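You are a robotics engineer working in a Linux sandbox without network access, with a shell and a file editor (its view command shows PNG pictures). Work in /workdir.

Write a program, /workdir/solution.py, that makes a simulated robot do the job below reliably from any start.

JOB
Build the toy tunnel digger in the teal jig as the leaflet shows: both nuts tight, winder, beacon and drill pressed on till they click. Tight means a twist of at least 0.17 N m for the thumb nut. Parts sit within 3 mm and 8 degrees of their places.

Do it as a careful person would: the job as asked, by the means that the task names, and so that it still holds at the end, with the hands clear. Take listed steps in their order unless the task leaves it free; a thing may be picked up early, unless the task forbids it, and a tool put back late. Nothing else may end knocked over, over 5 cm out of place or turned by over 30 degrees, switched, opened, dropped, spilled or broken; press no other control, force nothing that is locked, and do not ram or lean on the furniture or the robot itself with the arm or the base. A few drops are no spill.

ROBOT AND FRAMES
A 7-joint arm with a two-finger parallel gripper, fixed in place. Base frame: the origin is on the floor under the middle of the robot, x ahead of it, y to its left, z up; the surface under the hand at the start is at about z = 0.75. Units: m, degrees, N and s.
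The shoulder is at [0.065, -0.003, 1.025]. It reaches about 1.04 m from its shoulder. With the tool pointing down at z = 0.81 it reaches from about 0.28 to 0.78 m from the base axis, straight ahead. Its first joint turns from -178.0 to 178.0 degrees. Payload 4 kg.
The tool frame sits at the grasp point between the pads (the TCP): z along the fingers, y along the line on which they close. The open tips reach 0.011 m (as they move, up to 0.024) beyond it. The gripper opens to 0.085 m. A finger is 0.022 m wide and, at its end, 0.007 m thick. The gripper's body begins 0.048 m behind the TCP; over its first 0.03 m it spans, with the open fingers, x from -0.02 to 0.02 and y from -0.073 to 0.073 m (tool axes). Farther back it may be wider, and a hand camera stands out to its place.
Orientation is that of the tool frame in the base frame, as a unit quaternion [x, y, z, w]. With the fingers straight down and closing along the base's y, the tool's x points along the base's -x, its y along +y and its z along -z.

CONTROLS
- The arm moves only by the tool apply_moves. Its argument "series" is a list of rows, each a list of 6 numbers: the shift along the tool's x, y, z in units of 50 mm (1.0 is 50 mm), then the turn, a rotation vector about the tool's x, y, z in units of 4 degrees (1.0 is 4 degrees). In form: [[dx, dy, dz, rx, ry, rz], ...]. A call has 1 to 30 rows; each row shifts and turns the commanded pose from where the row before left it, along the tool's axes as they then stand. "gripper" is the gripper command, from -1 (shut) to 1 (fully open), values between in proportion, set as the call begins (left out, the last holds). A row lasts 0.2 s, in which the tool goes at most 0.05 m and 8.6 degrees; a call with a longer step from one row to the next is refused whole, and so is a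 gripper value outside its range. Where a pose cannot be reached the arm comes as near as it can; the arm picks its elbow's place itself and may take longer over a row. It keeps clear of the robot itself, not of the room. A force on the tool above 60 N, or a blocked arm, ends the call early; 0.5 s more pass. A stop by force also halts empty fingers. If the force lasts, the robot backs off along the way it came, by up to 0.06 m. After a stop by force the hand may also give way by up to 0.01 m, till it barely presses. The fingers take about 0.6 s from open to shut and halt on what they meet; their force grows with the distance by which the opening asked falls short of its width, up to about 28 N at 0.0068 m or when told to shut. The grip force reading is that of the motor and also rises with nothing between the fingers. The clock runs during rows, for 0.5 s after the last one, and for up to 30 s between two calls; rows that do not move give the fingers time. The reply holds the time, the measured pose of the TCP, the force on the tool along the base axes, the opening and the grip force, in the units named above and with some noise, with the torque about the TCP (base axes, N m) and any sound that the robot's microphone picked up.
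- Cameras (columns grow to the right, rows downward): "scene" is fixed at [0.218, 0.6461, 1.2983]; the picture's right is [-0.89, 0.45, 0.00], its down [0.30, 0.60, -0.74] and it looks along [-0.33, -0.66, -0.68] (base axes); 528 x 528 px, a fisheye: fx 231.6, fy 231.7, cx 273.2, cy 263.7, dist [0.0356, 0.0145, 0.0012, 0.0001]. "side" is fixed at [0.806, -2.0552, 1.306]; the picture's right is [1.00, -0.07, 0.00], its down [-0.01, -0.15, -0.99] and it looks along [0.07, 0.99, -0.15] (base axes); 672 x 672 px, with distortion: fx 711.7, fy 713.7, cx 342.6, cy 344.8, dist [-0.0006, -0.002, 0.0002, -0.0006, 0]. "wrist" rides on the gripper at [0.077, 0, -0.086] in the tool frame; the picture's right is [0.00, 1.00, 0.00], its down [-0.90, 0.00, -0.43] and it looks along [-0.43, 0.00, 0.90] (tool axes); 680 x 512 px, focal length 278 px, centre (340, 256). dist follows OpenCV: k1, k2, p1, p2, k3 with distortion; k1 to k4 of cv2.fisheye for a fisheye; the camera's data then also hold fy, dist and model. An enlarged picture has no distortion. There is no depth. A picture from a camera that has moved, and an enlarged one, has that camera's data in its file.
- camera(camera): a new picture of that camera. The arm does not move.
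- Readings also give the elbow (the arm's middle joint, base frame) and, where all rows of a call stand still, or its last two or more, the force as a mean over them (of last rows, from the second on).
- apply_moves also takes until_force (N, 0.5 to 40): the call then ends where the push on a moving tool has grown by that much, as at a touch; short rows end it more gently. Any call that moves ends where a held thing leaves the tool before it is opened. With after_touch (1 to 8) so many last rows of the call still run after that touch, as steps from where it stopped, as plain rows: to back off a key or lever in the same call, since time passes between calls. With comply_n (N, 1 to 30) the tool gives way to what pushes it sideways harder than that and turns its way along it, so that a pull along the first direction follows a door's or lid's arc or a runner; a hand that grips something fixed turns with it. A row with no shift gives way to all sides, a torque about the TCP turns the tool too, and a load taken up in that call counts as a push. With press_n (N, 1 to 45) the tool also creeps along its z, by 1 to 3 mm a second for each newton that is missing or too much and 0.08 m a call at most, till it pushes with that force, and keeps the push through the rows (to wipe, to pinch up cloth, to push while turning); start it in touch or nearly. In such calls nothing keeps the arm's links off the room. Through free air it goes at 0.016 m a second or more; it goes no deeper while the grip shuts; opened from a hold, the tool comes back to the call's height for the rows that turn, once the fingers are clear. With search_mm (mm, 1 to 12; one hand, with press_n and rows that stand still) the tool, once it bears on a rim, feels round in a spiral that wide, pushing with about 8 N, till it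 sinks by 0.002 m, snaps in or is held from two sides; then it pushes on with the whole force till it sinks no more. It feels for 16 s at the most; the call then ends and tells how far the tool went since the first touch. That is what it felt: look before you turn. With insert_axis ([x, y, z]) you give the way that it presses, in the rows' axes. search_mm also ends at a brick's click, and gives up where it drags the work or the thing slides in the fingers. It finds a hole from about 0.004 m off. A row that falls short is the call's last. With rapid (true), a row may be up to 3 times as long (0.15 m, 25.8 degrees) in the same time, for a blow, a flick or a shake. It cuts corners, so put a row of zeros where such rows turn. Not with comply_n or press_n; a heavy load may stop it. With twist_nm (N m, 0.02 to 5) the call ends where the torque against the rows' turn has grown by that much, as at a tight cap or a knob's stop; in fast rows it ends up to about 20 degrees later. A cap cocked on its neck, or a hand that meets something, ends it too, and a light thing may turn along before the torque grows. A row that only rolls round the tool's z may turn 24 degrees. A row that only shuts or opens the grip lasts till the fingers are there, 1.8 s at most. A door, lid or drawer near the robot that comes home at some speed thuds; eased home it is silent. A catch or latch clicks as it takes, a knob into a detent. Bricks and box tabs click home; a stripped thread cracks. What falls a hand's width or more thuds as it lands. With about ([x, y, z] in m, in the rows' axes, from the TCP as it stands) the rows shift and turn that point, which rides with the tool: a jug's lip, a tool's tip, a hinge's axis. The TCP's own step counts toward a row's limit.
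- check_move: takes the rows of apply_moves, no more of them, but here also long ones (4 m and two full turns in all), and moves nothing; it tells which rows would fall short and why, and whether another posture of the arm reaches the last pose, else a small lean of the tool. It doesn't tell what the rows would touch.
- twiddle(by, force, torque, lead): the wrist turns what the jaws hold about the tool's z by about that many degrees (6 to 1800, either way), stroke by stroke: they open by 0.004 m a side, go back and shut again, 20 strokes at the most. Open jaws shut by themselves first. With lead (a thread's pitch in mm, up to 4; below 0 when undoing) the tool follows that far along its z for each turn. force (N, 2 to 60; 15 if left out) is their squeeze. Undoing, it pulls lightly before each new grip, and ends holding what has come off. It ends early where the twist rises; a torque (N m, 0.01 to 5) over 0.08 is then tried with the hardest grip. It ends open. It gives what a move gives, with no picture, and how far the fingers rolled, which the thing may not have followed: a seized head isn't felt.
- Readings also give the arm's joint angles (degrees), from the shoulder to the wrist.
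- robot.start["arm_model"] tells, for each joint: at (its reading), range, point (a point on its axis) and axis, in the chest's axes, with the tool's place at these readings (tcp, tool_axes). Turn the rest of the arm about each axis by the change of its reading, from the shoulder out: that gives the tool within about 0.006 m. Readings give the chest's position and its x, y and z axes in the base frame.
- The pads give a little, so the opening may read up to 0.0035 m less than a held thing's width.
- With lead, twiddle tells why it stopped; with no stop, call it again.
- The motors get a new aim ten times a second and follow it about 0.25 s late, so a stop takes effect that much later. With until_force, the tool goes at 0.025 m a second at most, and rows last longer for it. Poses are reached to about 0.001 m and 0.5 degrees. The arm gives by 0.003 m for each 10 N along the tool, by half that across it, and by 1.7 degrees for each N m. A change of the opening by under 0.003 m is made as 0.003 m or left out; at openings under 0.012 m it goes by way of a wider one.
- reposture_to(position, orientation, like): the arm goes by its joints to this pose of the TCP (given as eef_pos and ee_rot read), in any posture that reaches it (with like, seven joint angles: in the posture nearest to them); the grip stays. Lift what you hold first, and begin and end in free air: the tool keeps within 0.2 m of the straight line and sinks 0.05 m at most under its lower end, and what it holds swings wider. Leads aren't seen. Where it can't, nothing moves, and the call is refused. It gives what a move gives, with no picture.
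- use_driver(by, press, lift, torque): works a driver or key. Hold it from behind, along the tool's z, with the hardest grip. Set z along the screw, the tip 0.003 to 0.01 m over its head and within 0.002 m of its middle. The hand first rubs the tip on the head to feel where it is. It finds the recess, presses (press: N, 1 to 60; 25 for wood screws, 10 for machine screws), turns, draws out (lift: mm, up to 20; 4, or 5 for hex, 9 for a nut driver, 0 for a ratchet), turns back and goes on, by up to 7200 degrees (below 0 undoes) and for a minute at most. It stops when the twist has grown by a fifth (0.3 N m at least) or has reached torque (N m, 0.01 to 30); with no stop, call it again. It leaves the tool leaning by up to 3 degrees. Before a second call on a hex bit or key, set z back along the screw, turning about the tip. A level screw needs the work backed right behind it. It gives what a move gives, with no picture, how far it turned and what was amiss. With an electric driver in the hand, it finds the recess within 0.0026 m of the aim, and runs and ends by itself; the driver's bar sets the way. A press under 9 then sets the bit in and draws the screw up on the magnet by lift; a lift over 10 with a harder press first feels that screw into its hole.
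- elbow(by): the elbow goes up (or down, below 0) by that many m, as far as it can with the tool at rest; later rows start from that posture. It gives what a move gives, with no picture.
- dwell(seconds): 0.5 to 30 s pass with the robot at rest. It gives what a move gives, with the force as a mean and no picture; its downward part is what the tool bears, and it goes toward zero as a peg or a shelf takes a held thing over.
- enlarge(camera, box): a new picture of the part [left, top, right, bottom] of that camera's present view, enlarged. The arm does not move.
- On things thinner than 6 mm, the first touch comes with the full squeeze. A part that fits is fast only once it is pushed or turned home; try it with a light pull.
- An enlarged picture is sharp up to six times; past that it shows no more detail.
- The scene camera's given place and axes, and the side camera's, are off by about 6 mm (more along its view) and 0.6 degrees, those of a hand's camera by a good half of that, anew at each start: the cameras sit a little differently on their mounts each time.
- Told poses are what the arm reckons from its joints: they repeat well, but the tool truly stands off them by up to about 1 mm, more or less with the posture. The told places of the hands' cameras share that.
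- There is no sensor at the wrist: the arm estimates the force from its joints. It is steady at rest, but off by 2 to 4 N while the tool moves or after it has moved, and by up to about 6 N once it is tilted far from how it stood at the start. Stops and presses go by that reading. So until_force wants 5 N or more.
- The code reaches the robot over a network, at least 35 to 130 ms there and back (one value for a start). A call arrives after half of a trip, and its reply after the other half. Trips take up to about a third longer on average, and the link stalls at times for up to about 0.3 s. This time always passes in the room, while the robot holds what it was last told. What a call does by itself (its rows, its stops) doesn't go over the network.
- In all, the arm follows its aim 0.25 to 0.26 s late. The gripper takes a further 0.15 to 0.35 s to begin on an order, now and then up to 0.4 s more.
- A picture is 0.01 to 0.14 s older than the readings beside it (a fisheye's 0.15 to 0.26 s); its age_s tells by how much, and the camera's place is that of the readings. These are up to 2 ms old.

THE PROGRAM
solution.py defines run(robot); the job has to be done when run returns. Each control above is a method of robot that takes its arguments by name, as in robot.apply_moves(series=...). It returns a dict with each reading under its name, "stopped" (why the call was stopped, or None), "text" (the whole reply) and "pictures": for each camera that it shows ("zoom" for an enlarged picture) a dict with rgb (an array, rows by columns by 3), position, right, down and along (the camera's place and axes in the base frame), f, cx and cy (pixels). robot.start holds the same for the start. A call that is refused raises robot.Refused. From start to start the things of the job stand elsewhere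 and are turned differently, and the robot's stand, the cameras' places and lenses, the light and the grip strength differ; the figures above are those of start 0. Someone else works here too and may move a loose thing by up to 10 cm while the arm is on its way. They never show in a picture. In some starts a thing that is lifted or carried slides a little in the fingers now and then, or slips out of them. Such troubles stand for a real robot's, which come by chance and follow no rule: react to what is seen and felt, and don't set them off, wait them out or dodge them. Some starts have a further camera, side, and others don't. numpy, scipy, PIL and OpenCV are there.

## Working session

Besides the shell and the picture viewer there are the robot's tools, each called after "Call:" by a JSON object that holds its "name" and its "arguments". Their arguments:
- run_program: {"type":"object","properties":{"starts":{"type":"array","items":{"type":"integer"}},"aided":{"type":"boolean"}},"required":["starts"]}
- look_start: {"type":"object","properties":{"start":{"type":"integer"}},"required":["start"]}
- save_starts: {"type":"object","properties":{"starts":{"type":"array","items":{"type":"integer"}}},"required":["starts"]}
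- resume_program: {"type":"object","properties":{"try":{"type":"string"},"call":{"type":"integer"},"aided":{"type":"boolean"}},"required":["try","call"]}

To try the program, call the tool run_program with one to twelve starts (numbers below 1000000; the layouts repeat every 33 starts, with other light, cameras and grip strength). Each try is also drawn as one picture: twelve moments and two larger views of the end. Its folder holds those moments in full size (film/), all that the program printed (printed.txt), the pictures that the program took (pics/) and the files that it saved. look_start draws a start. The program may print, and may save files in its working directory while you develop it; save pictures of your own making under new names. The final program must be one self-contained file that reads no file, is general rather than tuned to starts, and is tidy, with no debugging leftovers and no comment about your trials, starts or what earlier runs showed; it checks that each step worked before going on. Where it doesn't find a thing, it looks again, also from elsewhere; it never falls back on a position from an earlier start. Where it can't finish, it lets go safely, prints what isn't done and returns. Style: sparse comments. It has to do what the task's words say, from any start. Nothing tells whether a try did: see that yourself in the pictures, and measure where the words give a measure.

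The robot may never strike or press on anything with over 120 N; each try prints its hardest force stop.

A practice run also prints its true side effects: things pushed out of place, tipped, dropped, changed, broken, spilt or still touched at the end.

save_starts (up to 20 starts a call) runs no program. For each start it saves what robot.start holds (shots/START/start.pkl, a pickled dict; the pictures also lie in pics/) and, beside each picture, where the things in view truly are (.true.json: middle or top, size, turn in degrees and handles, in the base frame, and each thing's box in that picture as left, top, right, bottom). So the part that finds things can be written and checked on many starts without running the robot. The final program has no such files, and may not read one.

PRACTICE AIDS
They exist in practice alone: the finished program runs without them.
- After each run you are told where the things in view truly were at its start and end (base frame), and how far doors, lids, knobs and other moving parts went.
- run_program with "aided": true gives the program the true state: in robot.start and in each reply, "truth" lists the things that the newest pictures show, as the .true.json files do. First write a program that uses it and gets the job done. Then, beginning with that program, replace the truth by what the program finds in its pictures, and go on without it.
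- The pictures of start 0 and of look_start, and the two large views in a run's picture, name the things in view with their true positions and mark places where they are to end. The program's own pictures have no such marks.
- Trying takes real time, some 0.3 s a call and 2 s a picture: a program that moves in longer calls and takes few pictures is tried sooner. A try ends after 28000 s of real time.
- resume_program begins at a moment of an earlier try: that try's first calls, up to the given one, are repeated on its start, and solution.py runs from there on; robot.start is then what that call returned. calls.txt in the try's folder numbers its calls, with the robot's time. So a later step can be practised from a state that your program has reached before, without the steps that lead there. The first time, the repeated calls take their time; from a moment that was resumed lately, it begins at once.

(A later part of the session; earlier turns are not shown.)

```bash
cd /workdir/dev && ls && wc -l s*.py tail.py && cat mk.sh && cat s8_job.py
```

```text
a.txt
b.txt
bak
devview.py
dv.py
e1.py
e2.py
e3.py
e4.py
e5.py
e6.py
ed.py
gear28.pkl
lg.py
m_big.py
m_jig.py
m_more.py
m_small.py
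mk.sh
mont.py
mount6.pkl
mount6b.pkl
old_dv.py
old_s1.py
old_s2.py
old_s3.py
ortho.py
replay.py
s1_geo.py
s2_models.py
s3_vision.py
s4_arm.py
s5_kinds.py
s6_plan.py
s7_bench.py
s8_job.py
st.py
t1.py
t10.py
t11.py
t12.py
t13.py
t14.py
t15.py
t16.py
t17.py
t18.py
t19.py
t2.py
t20.py
t21.py
t22.py
t23.py
t3.py
t4.py
t5.py
t6.py
t7.py
t8.py
t8_even.txt
t8_odd.txt
t9.py
t_hand.py
t_wall.py
tail.py
truth.py
vs.py
xlib.py
   212 s1_geo.py
   128 s2_models.py
   316 s3_vision.py
   195 s4_arm.py
   219 s5_kinds.py
   129 s6_plan.py
   372 s7_bench.py
   292 s8_job.py
    13 st.py
    58 tail.py
  1934 total
#!/bin/bash
# mk.sh UNTIL [RESUME]
cd /workdir/dev; (cat s[1-8]_*.py tail.py; echo "UNTIL=${1:-17}"; echo "RESUME='${2}'"; cat extra.py 2>/dev/null) > ../solution.py; python -m py_compile ../solution.py


# ---------------------------------------------------------------- the job

# entry: how far out the part is clear of the toy; snug: where its close fit begins; stop: where it first comes to rest (mm)
Step = collections.namedtuple('Step', 'name support place entry snug stop')
STEPS = [Step(name, support, flat(*np.array(at) * MM, yaw), *np.array(depths) * MM) for name, support, at, yaw, depths in (
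    ('chassis', 'jig', (0, 0, 28.1), 0, (12, 12, 0)),
    ('axle', 'chassis', (-66, 0, 13.5), 0, (45, 19, 0)),
    ('axle', 'chassis', (66, 0, 13.5), 0, (45, 19, 0)),
    ('motor', 'chassis', (-40, 0, 3), 0, (27, 8, 0)),
    ('red gear', 'chassis', (0, 0, 19.6), 0, (50, 50, 0)),
    ('blue gear', 'chassis', (33, 0, 19.6), 180 / 14, (17, 17, 0)),
    ('shaft', 'chassis', (86, 0, 38), 0, (11, 11, 0)),
    ('shell', 'chassis', (0, 0, 30), 0, (40, 27, 0)),
    ('nut', 'shell', (0, 0, 25.4), 0, (23, 14, 6.2)),
    ('nut', 'shell', (-82, 0, 25.4), 0, (23, 14, 6.2)),
    ('winder', 'shell', (-40, 0, 26), 0, (19, 13, 1.6)),
    ('seat', 'shell', (56, 0, 25.4), 0, (6, 6, 0)),
    ('cab', 'shell', (56, 0, 25.4), 0, (31, 6, 0)),
    ('beacon', 'cab', (0, 0, 42), 0, (7, 7, 1.3)),
    ('pipe', 'shell', (19, 18.5, 25.4), 0, (15, 15, 0)),
    ('pipe', 'shell', (19, -18.5, 25.4), 0, (15, 15, 0)),
    ('drill', 'shaft', (19, 0, 0), 0, (26, 20, 3)))]
PRESSED = ('winder', 'beacon', 'drill')
PEGS = {'nut': (3, 13.6), 'winder': (2.5, 12)}


class Builder(Workplace):
    def __init__(self, robot):
        super().__init__(robot)
        self.fitted, self.peg_offset = [], np.eye(4)

    def named(self, name):
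        return next(t for t in [self.jig, *self.fitted] if t.name == name)

    def home(self, step):
        return self.named(step.support).pose @ step.place @ self.peg_offset

    def way_out(self, step):
        return self.home(step)[:3, 0] if step.name == 'drill' else EZ

    def short(self, step):
        """How far the held part still is from home, along its way in."""
        return (self.arm.tool @ inv(self.grip) - self.home(step))[:3, 3] @ self.way_out(step)

    def loose(self):
        return [t for t in self.things if t.kind and t not in self.fitted]

    def fetch(self, step):
        thing = min([t for t in self.loose() if t.name == step.name], key=lambda t: gap(t.pose, self.home(step))[0])
        self.bring(thing, self.site(thing, self.home(step), (step.entry + 0.015) * self.way_out(step)))

    def finished_toy(self):
        places, toy = {'jig': self.jig.pose}, []
        for step in STEPS:
            places[step.name] = places[step.support] @ step.place
            toy.append((self.kinds[step.name].shape, places[step.name]))
        return toy

    def hemmed_in(self):
        """A loose part that the growing toy would put out of reach."""
        toy, fixed = self.finished_toy(), bodies(t for t in self.things if not t.kind)
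        turn = {t: max(k for k, step in enumerate(STEPS) if step.name == t.name) for t in self.loose()}
        for thing, last in turn.items():
            later = bodies(t for t in turn if t is not thing and turn[t] >= last)
            if not Site(thing.kind, thing.pose, fixed + toy[:last] + later, self.bench).has_grip(3):
                if self.site(thing, thing.pose).has_grip(3):
                    return thing

    def put_aside(self, thing, obstacles=()):
        source = self.site(thing, thing.pose)
        goals = self.spots(thing, [*self.finished_toy(), *obstacles])
        if goals:
            goal = min(goals, key=lambda site: first_move([source, site]).cost)
            self.bring(thing, goal)
            self.set_down(goal.pose)

    def make_room(self):
        while thing := self.hemmed_in():
            log('HEMMED', thing.name)  #D
            before = thing.pose
            self.put_aside(thing)
            if thing.pose is before:
                return

    def unblock(self, thing):
        """Looks again at a part that the hand can't get at, and moves a loose neighbour that is in the way."""
        self.search(thing)
        for other in sorted(self.loose(), key=lambda t: gap(t.pose, thing.pose)[0])[:6]:
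            if Site(thing.kind, thing.pose, self.known(thing, other) + self.walls, self.bench).has_grip(4):
                if other is not thing:
                    log('UNBLOCK', other.name)  #D
                    self.put_aside(other, [(block((-0.06, 0.06), (-0.06, 0.06), (0, 0.05)), flat(*thing.pose[:3, 3]))])
                return

    def close_up(self, shape, *poses):
        """A picture of a part on or over the toy. It also tells where the toy now stands, for that has play in the jig."""
        view = self.arm.photo(np.vstack([apply(T, shape.corners) for T in poses]), max(0.015, 0.045 - shape.radius))
        body = next(t for name in ('shell', 'chassis', 'jig') for t in [self.jig, *self.fitted] if t.name == name)
        others, middle = nearby(self.known(body), poses[0][:3, 3], 0.2), poses[0][:3, 3]
        fits = [fit([view], body.shape, body.pose, (1.2, 1.2, 0, 0, 0, 0.7), others, about=middle),
                settle([view], body.shape, body.pose, 6 * MM, 3, others, middle)]
        (near, count), (far, _) = [agreement([view], body.shape, T, others) for T in fits]
        move = fits[far > 1.12 * near] @ inv(body.pose)
        log('toy', body.name, near, far, count, (apply(move, middle) - middle) @ body.pose[:3, :3] / MM, yaw_of(move))  #D
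        if max(near, far) < 0.25 or count < 60:
            return view, False
        for thing in self.fitted or [self.jig]:
            thing.pose = move @ thing.pose
        return view, True

    def find_peg(self, step, view):
        """Measures a peg that comes up through the shell, where it has play."""
        peg, place = peg_shape(*PEGS[step.name]), self.named('shell').pose @ step.place
        others = bodies(t for t in self.things if t is self.held or t.name in ('shell', 'nut'))
        T = settle([view], peg, place, 2.4 * MM, 0, others)
        score, count = agreement([view], peg, T, others)
        log('peg', score, count, (inv(place) @ T)[:3, 3] / MM)  #D
        shot(view, [(peg, T), (self.held.shape, self.held.pose)], others[:0], 'over ' + step.name)  #D
        if score > 0.2 and count > 25 and gap(place, T)[0] < 2.8 * MM:
            self.peg_offset = inv(place) @ T
            return True
        return False

    def find_support(self, step, view):
        support, middle = self.named(step.support), self.home(step)[:3, 3]
        others = nearby(self.known(support), middle, 0.2)
        T = fit([view], support.shape, support.pose, (0.8, 0.8, 0, 0, 0, 0.3), others, about=middle, reaches=(1.5, 1, 0.6, 0.4))
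        score, count = agreement([view], support.shape, T, others)
        log('support', support.name, score, count, apply(inv(self.home(step)), (T @ step.place)[:3, 3]) / MM, yaw_of(inv(support.pose) @ T), 'tilt', angle(self.arm.tool[:3, 2], -EZ), 'posture', np.round(posture(self.arm.tool), 2))  #D
        shot(view, [(support.shape, T), (self.held.shape, self.held.pose)], [o for o in others if o[0] is not self.held.shape], 'over ' + step.name)  #D
        if score > 0.15:
            support.pose = T
        return score > 0.15

    def take_aim(self, step):
        """Over the part's place, measures the part in the fingers and what it goes onto."""
        arm, thing = self.arm, self.held

        def hover():
            return shifted(self.home(step), (step.entry + 0.015) * self.way_out(step)) @ self.grip
        for aside in (0, 0.05):
            self.travel(within_reach(shifted(hover(), -aside * self.jig.pose[:3, 1])))
            thing.pose = arm.tool @ inv(self.grip)
            view, located = self.close_up(thing.shape, self.home(step), thing.pose)
            if not self.check_hold(view):
                raise Trouble(f'the {thing.name} lies askew in the fingers')
            if not (workable(self.home(step) @ self.grip)
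                    and clearance(hand_shape(arm.width), self.home(step) @ self.grip, self.known(thing)) > -0.7 * MM):
                raise Trouble(f'the {thing.name} has slid too far in the fingers')
            if located and (self.find_peg if step.name in PEGS else self.find_support)(step, view):
                break
        if np.any(np.greater(gap(arm.aim, within_reach(hover())), (0.008, 3))):
            self.travel(within_reach(hover()))

    def insert(self, step):
        """Brings the held part to rest in its place; tells whether it got there."""
        arm, home, out = self.arm, self.home(step), self.way_out(step)
        inside = step.stop + np.clip((step.snug - step.stop) / 3, 2.2 * MM, 8 * MM)
        arm.sounds = []
        arm.steer(shifted(home, (step.snug + 2 * MM) * out) @ self.grip, shifted(home, -2.5 * MM * out) @ self.grip)
        where = lambda: apply(inv(home), (arm.tool @ inv(self.grip))[:3, 3]) / MM  #D
        log('insert', where(), 'force', arm.force @ home[:3, :3], arm.sounds)  #D
        if inside < self.short(step) < step.snug + 3 * MM and self.holding():
            arm.grope(-out)
            log('  groped', where(), 'force', arm.force @ home[:3, :3], arm.sounds)  #D
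        self.mind_hold()
        if self.short(step) > inside:
            return False
        if step.name == 'nut' and self.short(step) < 2.5 * MM:
            self.withdraw(step)
            self.grip = pose((0, 0, 14 * MM), rot(EX, 180)) @ self.grip
            raise Trouble('the nut is upside down: its thread does not catch')
        if step.name in PRESSED:
            for force in (10, 16, 22, 28):
                if not self.clicked():
                    arm.feel(shifted(arm.aim, -0.022 * out), 0.0015, force)
                    log('press', force, where(), arm.sounds)  #D
            return self.clicked()
        return True

    def withdraw(self, step):
        self.arm.feel(shifted(self.arm.aim, (step.entry + 0.012 - self.short(step)) * self.way_out(step)), 0.005, 20)
        self.arm.trim()

    def clicked(self):
        return any('snap' in sound or 'click' in sound for sound in self.arm.sounds)

    def tighten(self, step, nut):
        """Screws a nut down in half turns. The fingers open only across the toy, where they clear the pegs."""
        arm, height, stiff, first = self.arm, step.stop, 0, None
        for stroke in range(36):
            if first is None:
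                (self.verify if stroke else self.confirm)(step, nut, height)
                centre = np.r_[nut.pose[:2, 3], self.home(step)[2, 3] + 9 * MM + finger_reach(0.0248)]
                first = max([pose(centre, self.home(step)[:3, :3] @ rot(EZ, a) @ DOWN) for a in (0, 180)], key=lambda T: posture(T)[2])
                arm.open_to(0.036)
                self.travel(shifted(first, (height + 0.02) * EZ))
            arm.trim()
            arm.run([shifted(first, (height + z) * EZ) for z in (0.006, 0.003, 0)])
            astride = arm.tool[2, 3] - first[2, 3] < height + 2 * MM
            if astride:
                arm.open_to(0)
            if not astride or arm.width < 0.02:
                log('MISSED NUT', stroke, arm.width)  #D
                arm.open_to(0.036)
                arm.run([shifted(arm.aim, 0.035 * EZ)], rest=2)
                first = None
                continue
            free = arm.roll(180, 14, twist_nm=0.25)
            turned = wrap(yaw_of(first) - yaw_of(arm.aim) - 90) + 90
            height = max(height - turned / 360 * MM, 0)
            free or log('stroke', stroke, turned, 'h', height / MM, 'at', apply(inv(first), arm.tool[:3, 3]) / MM, 'w', arm.width / MM, 'F', arm.force, arm.reply['torque'], arm.sounds)  #D
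            stiff = stiff + 1 if not free and turned < 45 else 0
            tight = stiff >= (3 if height < MM else 6)
            arm.open_to(0.036)
            arm.run([shifted(arm.aim, (0.035 if tight else 0.009) * EZ)], rest=2 * tight)
            if tight:
                return
            arm.roll(-turned, 14)
        raise Lost('a nut does not get tight')

    def verify(self, step, thing, height=0.0):
        """Looks at a part on the toy; tells whether it sits in its place."""
        shape = thing.shape
        thing.pose = shifted(self.home(step), height * EZ)
        view, _ = self.close_up(shape, thing.pose)
        home, turn = shifted(self.home(step), height * EZ), min(thing.kind.period / 2, 8)
        others = nearby(self.known(thing), home[:3, 3], 0.2)
        fits = [fit([view], shape, home, (1.5, 1.5, 0.1, 0, 0, turn / 4), others), settle([view], shape, home, 3 * MM, turn, others)]
        (near, count), (far, _) = [agreement([view], shape, T, others) for T in fits]
        thing.pose = fits[far > 1.12 * near]
        free = fit([view], shape, thing.pose, (2, 2, 3, 4, 4, 2 if thing.kind.period else 0), others)  #D
        log('placed', thing.name, near, far, count, apply(inv(home), thing.pose[:3, 3]) / MM, yaw_of(inv(home) @ thing.pose), 'free', agreement([view], thing.shape, free, others)[0], apply(inv(home), free[:3, 3]) / MM, rotvec((inv(home) @ free)[:3, :3]))  #D
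        shot(view, [(thing.shape, thing.pose)], others, 'placed ' + thing.name)  #D
        return max(near, far) > 0.25 and gap(home, thing.pose)[0] < 3.5 * MM

    def confirm(self, step, thing, height=0.0):
        """Makes sure that a part sits in its place, looking from other sides where one picture leaves doubt."""
        if not self.verify(step, thing, height):
            log('NOT SEATED')  #D
            self.search(thing)
            home, corners = shifted(self.home(step), height * EZ), thing.shape.corners
            if min(np.abs(apply(home @ S, corners) - apply(thing.pose, corners)).max() for S in thing.kind.alike) > 4.5 * MM:
                raise Trouble(f'the {thing.name} is not in its place')
            thing.pose = shifted(home, (apply(thing.pose, thing.shape.middle) - apply(home, thing.shape.middle)) * [1, 1, 0])

    def install(self, step):
        self.peg_offset = np.eye(4)
        self.fetch(step)
        thing = self.held
        for _ in range(4):
            self.take_aim(step)
            if self.insert(step):
                break
            self.withdraw(step)
        else:
            raise Trouble(f'the {step.name} does not go in')
        self.let_go(0.04 * EZ)
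        if step.name == 'nut':
            self.tighten(step, thing)
        (self.verify if step.name in ('nut', *PRESSED) else self.confirm)(step, thing)
        if step.name == 'shell':
            # The shell hides the chassis from now on, and stands on its studs.
            move = thing.pose @ inv(self.home(step))
            for inner in self.fitted:
                inner.pose = move @ inner.pose
        self.fitted.append(thing)

    def persist(self, action, *args):
        """Tries an action till it works, putting right in between what went wrong."""
        reason = None
        for _ in range(8):
            try:
                self.recover()
                if isinstance(reason, Blocked):
                    self.unblock(reason.thing)
                return action(*args)
            except Trouble as trouble:
                log('TROUBLE', trouble)  #D
                reason = trouble
        raise Lost(reason)


def run(robot):
    builder = Builder(robot)
    builder.find_jig()
    builder.measure_up()
    builder.persist(builder.make_room)
    for step in STEPS:
        builder.persist(builder.install, step)
```

```bash
cd /workdir/dev && cat s1_geo.py s4_arm.py
```

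```text
"""Builds the toy tunnel digger in the teal jig.

Every part is a set of convex solids. These are fitted to the edges in wrist camera pictures to find a part on the bench,
in the fingers or on the toy, and they also serve to plan grasps that touch nothing else.
Jig frame: x along the jig toward the drill, y away from the robot, z up from the bench.
"""
import collections
import contextlib
import copy
import functools
import itertools

import cv2
import numpy as np
from numpy.linalg import inv
from scipy.spatial import ConvexHull
from scipy.spatial.transform import Rotation

cv2.setNumThreads(1)

MM = 0.001
BENCH = 0.75
EX, EY, EZ = np.eye(3)


# ---------------------------------------------------------------- geometry

def unit(v):
    return v / np.maximum(np.linalg.norm(v, axis=-1, keepdims=True), 1e-12)


def wrap(deg, period=360.0):
    return (deg + period / 2) % period - period / 2


def rot(axis, deg):
    return Rotation.from_rotvec(np.asarray(axis, float) * deg, degrees=True).as_matrix()


def rotvec(R):
    return Rotation.from_matrix(R).as_rotvec(degrees=True)


def pose(p=(0, 0, 0), R=None):
    T = np.eye(4)
    T[:3, 3] = p
    if R is not None:
        T[:3, :3] = R
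    return T


def flat(x, y, z, yaw=0.0):
    return pose((x, y, z), rot(EZ, yaw))


def apply(T, pts):
    return np.asarray(pts) @ T[:3, :3].T + T[:3, 3]


def shifted(T, d):
    return pose(T[:3, 3] + d, T[:3, :3])


def yaw_of(T):
    return np.degrees(np.arctan2(T[1, 0], T[0, 0]))


def angle(a, b):
    return np.degrees(np.arccos(np.clip(unit(a) @ unit(b), -1, 1)))


def gap(A, B):
    return np.linalg.norm(A[:3, 3] - B[:3, 3]), np.linalg.norm(rotvec(A[:3, :3].T @ B[:3, :3]))


def turn_onto(a, b):
    return rot(unit(np.cross(a, b)), angle(a, b))


# ---------------------------------------------------------------- shapes (given in mm)

def box(x, y, z, bevel=0.0):
    corners = np.array(list(itertools.product(x, y, z)), float)
    if not bevel:
        return corners
    inward = np.sign(corners.mean(0) - corners) * bevel
    return np.vstack([corners + inward * (1 - e) for e in np.eye(3)])


def along(axis, pts):
    return np.roll(pts, (axis + 1) % 3, axis=1)


def lathe(profile, at=(0, 0), axis=2, n=24):
    a = np.arange(n) * 2 * np.pi / n
    return along(axis, np.vstack([np.c_[at[0] + r * np.cos(a), at[1] + r * np.sin(a), np.full(n, h)] for r, h in profile]))


def rod(r, span, at=(0, 0), axis=2, tip=0.0, n=24):
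    top = [(r, span[1] - tip), (r - tip, span[1])] if tip else [(r, span[1])]
    return lathe([(r, span[0])] + top, at, axis, n)


def prism(outline, span, axis):
    return along(axis, np.array([(a, b, h) for h in span for a, b in outline], float))


def mirrored(solids, axis):
    return solids + [pts * (1 - 2 * np.eye(3)[axis]) for pts in solids]


def paint(colour, *solids):
    return [(colour, pts) for pts in solids]


def ring(r, h, at=(0, 0), axis=2, side=1, n=24):
    return lathe([(r, h)], at, axis, n), side * np.eye(3)[axis]


class Solid:
    def __init__(self, colour, pts):
        self.colour, self.pts = colour, pts * MM
        hull = ConvexHull(pts)
        eq = hull.equations
        face = np.argmax(np.abs(eq[:, None] - eq[None]).max(2) < 1e-5, axis=1)
        self.planes = eq[np.unique(face)] * [1, 1, 1, MM]
        self.triangles = self.pts[hull.simplices]
        self.edges = [(*np.delete(tri, k), eq[i, :3], eq[j, :3])
                      for i, tri in enumerate(hull.simplices) for k, j in enumerate(hull.neighbors[i]) if face[i] < face[j]]


class Shape:
    """Convex solids, with points spread along their edges, along marks drawn on them and over their skin."""

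    def __init__(self, solids, marks=(), pitch=1.2, skin=2.5):
        self.solids = [Solid(c, p) for c, p in solids]
        self.corners = np.vstack([s.pts for s in self.solids])
        self.lo, self.hi = self.corners.min(0), self.corners.max(0)
        self.middle, self.radius = (self.lo + self.hi) / 2, np.linalg.norm(self.hi - self.lo) / 2
        self.planes = np.vstack([s.planes for s in self.solids])
        self.first = np.cumsum([0] + [len(s.planes) for s in self.solids[:-1]])
        self.spread_edges(marks, pitch * MM)
        self.spread_skin(skin * MM)
        pts = np.vstack([[s.pts.mean(0) for s in self.solids], self.corners, self.edge])
        self.probes = pts[np.unique(np.round(pts / (1.6 * pitch * MM)), axis=0, return_index=True)[1]]

    def spread_edges(self, marks, step):
        rows = [(s.pts[i], s.pts[j], n1, n2, n1 @ n2 < 0.55) for s in self.solids for i, j, n1, n2 in s.edges]
        rows += [(a * MM, b * MM, n, n, True) for pts, n in marks for a, b in zip(pts, np.roll(pts, 1, 0))]
        a, b, n1, n2, sharp = map(np.array, zip(*rows))
        count = np.maximum(1, np.round(np.linalg.norm(b - a, axis=1) / step)).astype(int)
        k = np.repeat(np.arange(len(a)), count)
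        edge = a[k] + (b - a)[k] * np.concatenate([(np.arange(c) + 0.5) / c for c in count])[:, None]
        keep = np.all([self.depth(edge + (0.15 * p[k] - 0.05 * q[k]) * MM) > 0 for p, q in ((n1, n2), (n2, n1))], 0)
        k = k[keep]
        self.edge, self.tangent, self.n1, self.n2, self.sharp = edge[keep], unit(b - a)[k], n1[k], n2[k], sharp[k]

    def spread_skin(self, step):
        rng = np.random.default_rng(0)
        pts, colours = [], []
        for s in self.solids:
            tri = s.triangles
            area = np.linalg.norm(np.cross(tri[:, 1] - tri[:, 0], tri[:, 2] - tri[:, 0]), axis=1) / 2
            n = int(area.sum() / step ** 2) + 4
            pts.append(np.einsum('nk,nkd->nd', rng.dirichlet([1, 1, 1], n), tri[rng.choice(len(tri), n, p=area / area.sum())]))
            colours += [s.colour] * n
        pts = np.vstack(pts)
        keep = rng.permutation(np.flatnonzero(self.depth(pts) > -0.1 * MM))
        self.skin, self.skin_colour = pts[keep], np.array(colours)[keep]

    def depth(self, pts):
        """Distance of points from the shape, never too large; below zero inside."""
        return np.maximum.reduceat(pts @ self.planes[:, :3].T + self.planes[:, 3], self.first, axis=1).min(1)

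    def bounds(self, T):
        middle, half = apply(T, self.middle), np.abs(T[:3, :3]) @ (self.hi - self.middle)
        return middle - half, middle + half

    def hides(self, pts, eye, grow=-0.15 * MM):
        out = np.zeros(len(pts), bool)
        ray = eye - pts + 1e-9
        ends = (self.lo - abs(grow) - pts) / ray, (self.hi + abs(grow) - pts) / ray
        near = np.minimum(*ends).max(1, initial=0) < np.maximum(*ends).min(1, initial=1)
        if near.any():
            height = pts[near] @ self.planes[:, :3].T + self.planes[:, 3] - grow
            slope = ray[near] @ self.planes[:, :3].T + 1e-12
            t = -height / slope
            enter = np.maximum.reduceat(np.where(slope < 0, t, 0), self.first, axis=1)
            leave = np.minimum.reduceat(np.where(slope > 0, t, 1), self.first, axis=1)
            out[near] = (np.maximum(enter, 0) < np.minimum(leave, 1)).any(1)
        return out

    def facing_edges(self, eye):
        ray = eye - self.edge
        a, b = (ray * self.n1).sum(1) > 0, (ray * self.n2).sum(1) > 0
        return np.flatnonzero((a != b) | (a & b & self.sharp))


def clearance(shape, T, obstacles, most=0.02):
    """The least distance of a shape from (shape, pose) pairs, up to most."""
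    lo, hi = shape.bounds(T)
    for other, place in obstacles:
        a, b = other.bounds(place)
        if (a - hi).max() < most and (lo - b).max() < most:
            between = inv(T) @ place
            for solid, pts in ((shape, apply(between, other.probes)), (other, apply(inv(between), shape.probes))):
                pts = pts[((pts > solid.lo - most) & (pts < solid.hi + most)).all(1)]
                if len(pts):
                    most = min(most, solid.depth(pts).min())
            if most < 0:
                break
    return most


# ---------------------------------------------------------------- the arm

SHOULDER = np.array([0.06, 0, 1.025])
UPPER_ARM, FOREARM, WRIST = 0.4208, 0.3143, 0.3095
FULL_REACH = 0.722
MAST, MAST_RADIUS = np.array([-0.12, 0, 1.445]), 0.205
DOWN = np.diag([-1.0, 1, -1])
STILL = [0.0] * 6
Posture = collections.namedtuple('Posture', 'reach bend roll twist headroom')


def azimuth(p):
    return np.degrees(np.arctan2(p[1] - SHOULDER[1], p[0] - SHOULDER[0]))


def wrist_of(T):
    return T[..., :3, 3] - WRIST * T[..., :3, 2]


def posture(T):
    """The arm with its elbow up. twist: how far the wrist's bend is from downward; headroom: the elbow's distance from the mast."""
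    w = wrist_of(T) - SHOULDER
    d = np.linalg.norm(w, axis=-1)
    rise = np.arcsin(w[..., 2] / d) + np.arccos(np.clip((UPPER_ARM ** 2 + d * d - FOREARM ** 2) / (2 * UPPER_ARM * d), -1, 1))
    upper = np.cos(rise)[..., None] * unit(w * [1, 1, 0]) + np.sin(rise)[..., None] * EZ
    fore = unit(w - UPPER_ARM * upper)
    side = unit(np.cross(EZ, w))
    twist = np.degrees(np.arctan2(*[(way * T[..., :3, 2]).sum(-1) for way in (side, np.cross(side, fore))]))
    fore = np.einsum('...i,...ij->...j', fore, T[..., :3, :3])
    headroom = np.linalg.norm(SHOULDER + UPPER_ARM * upper - MAST, axis=-1) - MAST_RADIUS
    return Posture(d, angle(fore, EZ), np.degrees(np.arctan2(fore[..., 1], fore[..., 0])), np.abs(twist), headroom)


def strain(T):
    """How awkward tool poses are for the arm; endless where it can't work in them."""
    d, bend, roll, twist, headroom = posture(T)
    tilt = angle(T[..., :3, 2], -EZ)
    cost = tilt / 60 + np.abs(roll) / 400 + ramp(np.abs(roll), 120, 158) + ramp(d, 0.68, FULL_REACH)
    cost += ramp(twist, 45, 97) + ramp(bend, 35, 22) + 3 * ramp(d, FULL_REACH - 0.012, FULL_REACH - 0.006)
    works = (d > 0.28) & (d < FULL_REACH - 0.003) & (bend > 22) & (bend < 110) & (np.abs(roll) < 155) & (tilt < 62) & (twist < 97)
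    return np.where(works & (headroom > 0), cost, np.inf)


def passable(path):
    """Whether the wrist keeps away from its straight position and its stops."""
    arm = posture(np.array(path))
    return arm.bend.min() > 19 and arm.twist.max() < 105 and np.abs(arm.roll).max() < 168


def workable(T):
    """Whether the arm can still take a pose that has drifted from what was planned."""
    return passable([T]) and posture(T).reach < FULL_REACH + 0.004


def within_reach(T):
    """The nearest pose, further in or further out, that the arm can take."""
    w = wrist_of(T) - SHOULDER
    for shifts in (np.zeros(1), np.arange(0.24 - np.hypot(*w[:2]), 0.2, 0.002)):
        options = np.repeat(T[None], len(shifts), 0)
        options[:, :3, 3] += np.outer(shifts, unit(w * [1, 1, 0]))
        arm = posture(options)
        fine = (arm.reach <= FULL_REACH) & (arm.bend < 112) & (arm.headroom > 0)
        if fine.any():
            return options[fine][np.abs(shifts[fine]).argmin()]
    return T


def line(A, B, step=0.045, turn=8.0):
    d, a = gap(A, B)
    spin = rotvec(A[:3, :3].T @ B[:3, :3])
    return [pose(A[:3, 3] + (B[:3, 3] - A[:3, 3]) * s, A[:3, :3] @ rot(spin, s))
            for s in np.linspace(0, 1, int(max(d / step, a / turn)) + 2)[1:]]


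def swing(corners, step, turn, upright):
    """Poses along a polyline, turning the way round that the wrist allows; upright (0 to 1) lessens the lean midway."""
    ends = corners[0], corners[-1]
    leans = [rotvec(turn_onto(-EZ, T[:3, 2])) for T in ends]
    yaws = [yaw_of(rot(lean, -1) @ T[:3, :3] @ DOWN) for lean, T in zip(leans, ends)]
    wanted = posture(ends[1]).roll - posture(ends[0]).roll + wrap(azimuth(wrist_of(ends[1])) - azimuth(wrist_of(ends[0])))
    spin = wanted + wrap(yaws[1] - yaws[0] - wanted)
    pts = np.array([T[:3, 3] for T in corners])
    run = np.r_[0, np.cumsum(np.linalg.norm(np.diff(pts, axis=0), axis=1) + 1e-9)]
    count = int(max(run[-1] / step, np.hypot(spin, np.linalg.norm(leans[1] - leans[0]) + 90 * upright) / turn)) + 2
    return [pose([np.interp(s * run[-1], run, c) for c in pts.T],
                 rot(leans[0] + (leans[1] - leans[0]) * s, 1 - upright * np.sin(np.pi * s)) @ rot(EZ, yaws[0] + spin * s) @ DOWN) for s in np.linspace(0, 1, count)]


class Arm:
    """Moves in the base frame. The robot goes on from its commanded pose, so that pose is tracked as aim."""

    def __init__(self, robot):
        self.robot = robot
        self.mount, self.white = TOLD_MOUNT, np.full(3, 255, np.float32)
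        self.sounds, self.emptied = [], False
        self.read(robot.start)
        self.aim = self.tool

    def read(self, reply):
        self.reply = reply
        self.tool = pose(reply['eef_pos'], Rotation.from_quat(reply['ee_rot']).as_matrix())
        self.width, self.force = reply['gripper_width'], np.array(reply['wrist_force'])
        self.sounds += [row for row in reply.get('text', '').splitlines() if row.startswith('heard')]
        self.emptied |= 'left the tool' in str(reply.get('stopped'))
        return reply

    def run(self, path, rest=0, **options):
        """Follows the poses; tells whether it got to the last."""
        rows, ends, T = [], [], self.aim
        for corner in path:
            for nxt in line(T, corner, 0.0499, 8.5):
                step = inv(T) @ nxt
                rows.append([*map(float, step[:3, 3] / 0.05), *map(float, rotvec(step[:3, :3]) / 4)])
                ends.append(T := nxt)
        rows, ends = rows + [STILL] * rest, ends + [T] * rest
        for first in range(0, len(rows), 30):
            reply = self.read(self.robot.apply_moves(series=rows[first:first + 30], **options))
            self.aim = ends[:first + 30][-1]
            d, a = gap(self.aim, self.tool)
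            if reply['stopped'] or d > 0.006 or a > 3:
                self.aim = self.tool
                return False
        return True

    def trim(self):
        """At rest in free air, draws the tracked aim toward the tool: after a stop the two can differ."""
        d, a = gap(self.aim, self.tool)
        shift = (self.tool - self.aim)[:3, 3] * (0.6 if d < 1.5 * MM else 1)
        turn = np.radians(rotvec(self.tool[:3, :3] @ self.aim[:3, :3].T)) * (0.5 if a < 1 else 1)
        self.aim = nudge(self.aim, np.r_[shift, turn], self.aim[:3, 3])

    def glide(self, path):
        """Follows a path through free air, keeping the elbow up."""
        count = -(-len(path) // 16)
        for k in range(count):
            if not self.run(path[k * len(path) // count:(k + 1) * len(path) // count], rest=2 * (k == count - 1)):
                return False
            if abs(self.reply['joint angles'][2]) > 22:
                self.read(self.robot.elbow(by=0.15))
        self.trim()
        return True

    def feel(self, end, step=0.002, force=6.0):
        """Moves straight on till something resists; tells whether nothing did."""
        return self.run(line(self.aim, end, step), rest=1, until_force=force)

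    def steer(self, via, end, step=0.002):
        """Feels its way through via to end, taking out on the way what the arm is off by."""
        for goal in (shifted(via, 2.5 * MM * unit(via[:3, 3] - end[:3, 3])), via):
            if not self.feel(goal, 0.005):
                return False
            self.trim()
        return self.run(line(via, end, step), rest=1, until_force=6)

    def grope(self, way):
        """Feels round for a hole; if it finds none, it backs off."""
        reply = self.read(self.robot.apply_moves(series=[STILL] * 2, press_n=7, search_mm=3.5,
                                                 insert_axis=[float(c) for c in way @ self.tool[:3, :3]]))
        log('  grope', extra(reply)[:70])  #D
        self.aim = self.tool
        if 'measured' not in str(reply['stopped']):
            self.run([shifted(self.aim, -0.01 * way)], rest=2)
            self.aim = self.tool

    def spin(self, by, axis, **options):
        """Turns about an axis (tool frame) through the TCP; tells whether it went all the way."""
        count = int(abs(by) / (14 if axis[2] == 1 else 8)) + 1
        reply = self.read(self.robot.apply_moves(series=[[0, 0, 0, *map(float, axis * by / count / 4)]] * count, **options))
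        self.aim = self.tool if reply['stopped'] else self.aim @ pose(R=rot(axis, by))
        return not reply['stopped']

    def open_to(self, width):
        self.run([], rest=1, gripper=float(np.clip(width / 0.0425 - 1, -1, 1)))

    def photo(self, points=None, margin=0.01):
        """A wrist picture, enlarged so that it just holds the points."""
        if points is None:
            return View(self.robot.camera(camera='wrist')['pictures']['wrist'], self, self.width)
        whole = self.robot.start['pictures']['wrist']
        size = np.array(whole['rgb'].shape[1::-1], float)
        q = apply(inv(self.tool @ self.mount), points)
        depth = np.maximum(q[:, 2:], 0.03)
        px = [whole['cx'], whole['cy']] + whole['f'] * q[:, :2] / depth
        lo, hi = (px - whole['f'] * margin / depth).min(0).clip(0, size), (px + whole['f'] * margin / depth).max(0).clip(0, size)
        span = size * np.clip(((hi - lo) / size).max(), 1 / 6, 1)
        corner = np.clip((lo + hi - span) / 2, 0, size - span)
        reply = self.robot.enlarge(camera='wrist', box=[int(round(c)) for c in (*corner, *(corner + span))])
        return View(reply['pictures']['zoom'], self, self.width)

    def facing(self, point, distance, lean, spin, side):
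        """The tool's pose that has a point in the clear part of the picture, leaning outward, the camera spun from the far side."""
        R = rot(EZ, azimuth(point)) @ rot(EX, side) @ rot(EY, -lean) @ rot(EZ, 180 + spin) @ DOWN
        return pose(point - R @ apply(self.mount, distance * unit(np.array([0, -0.3, 1]))), R)
```

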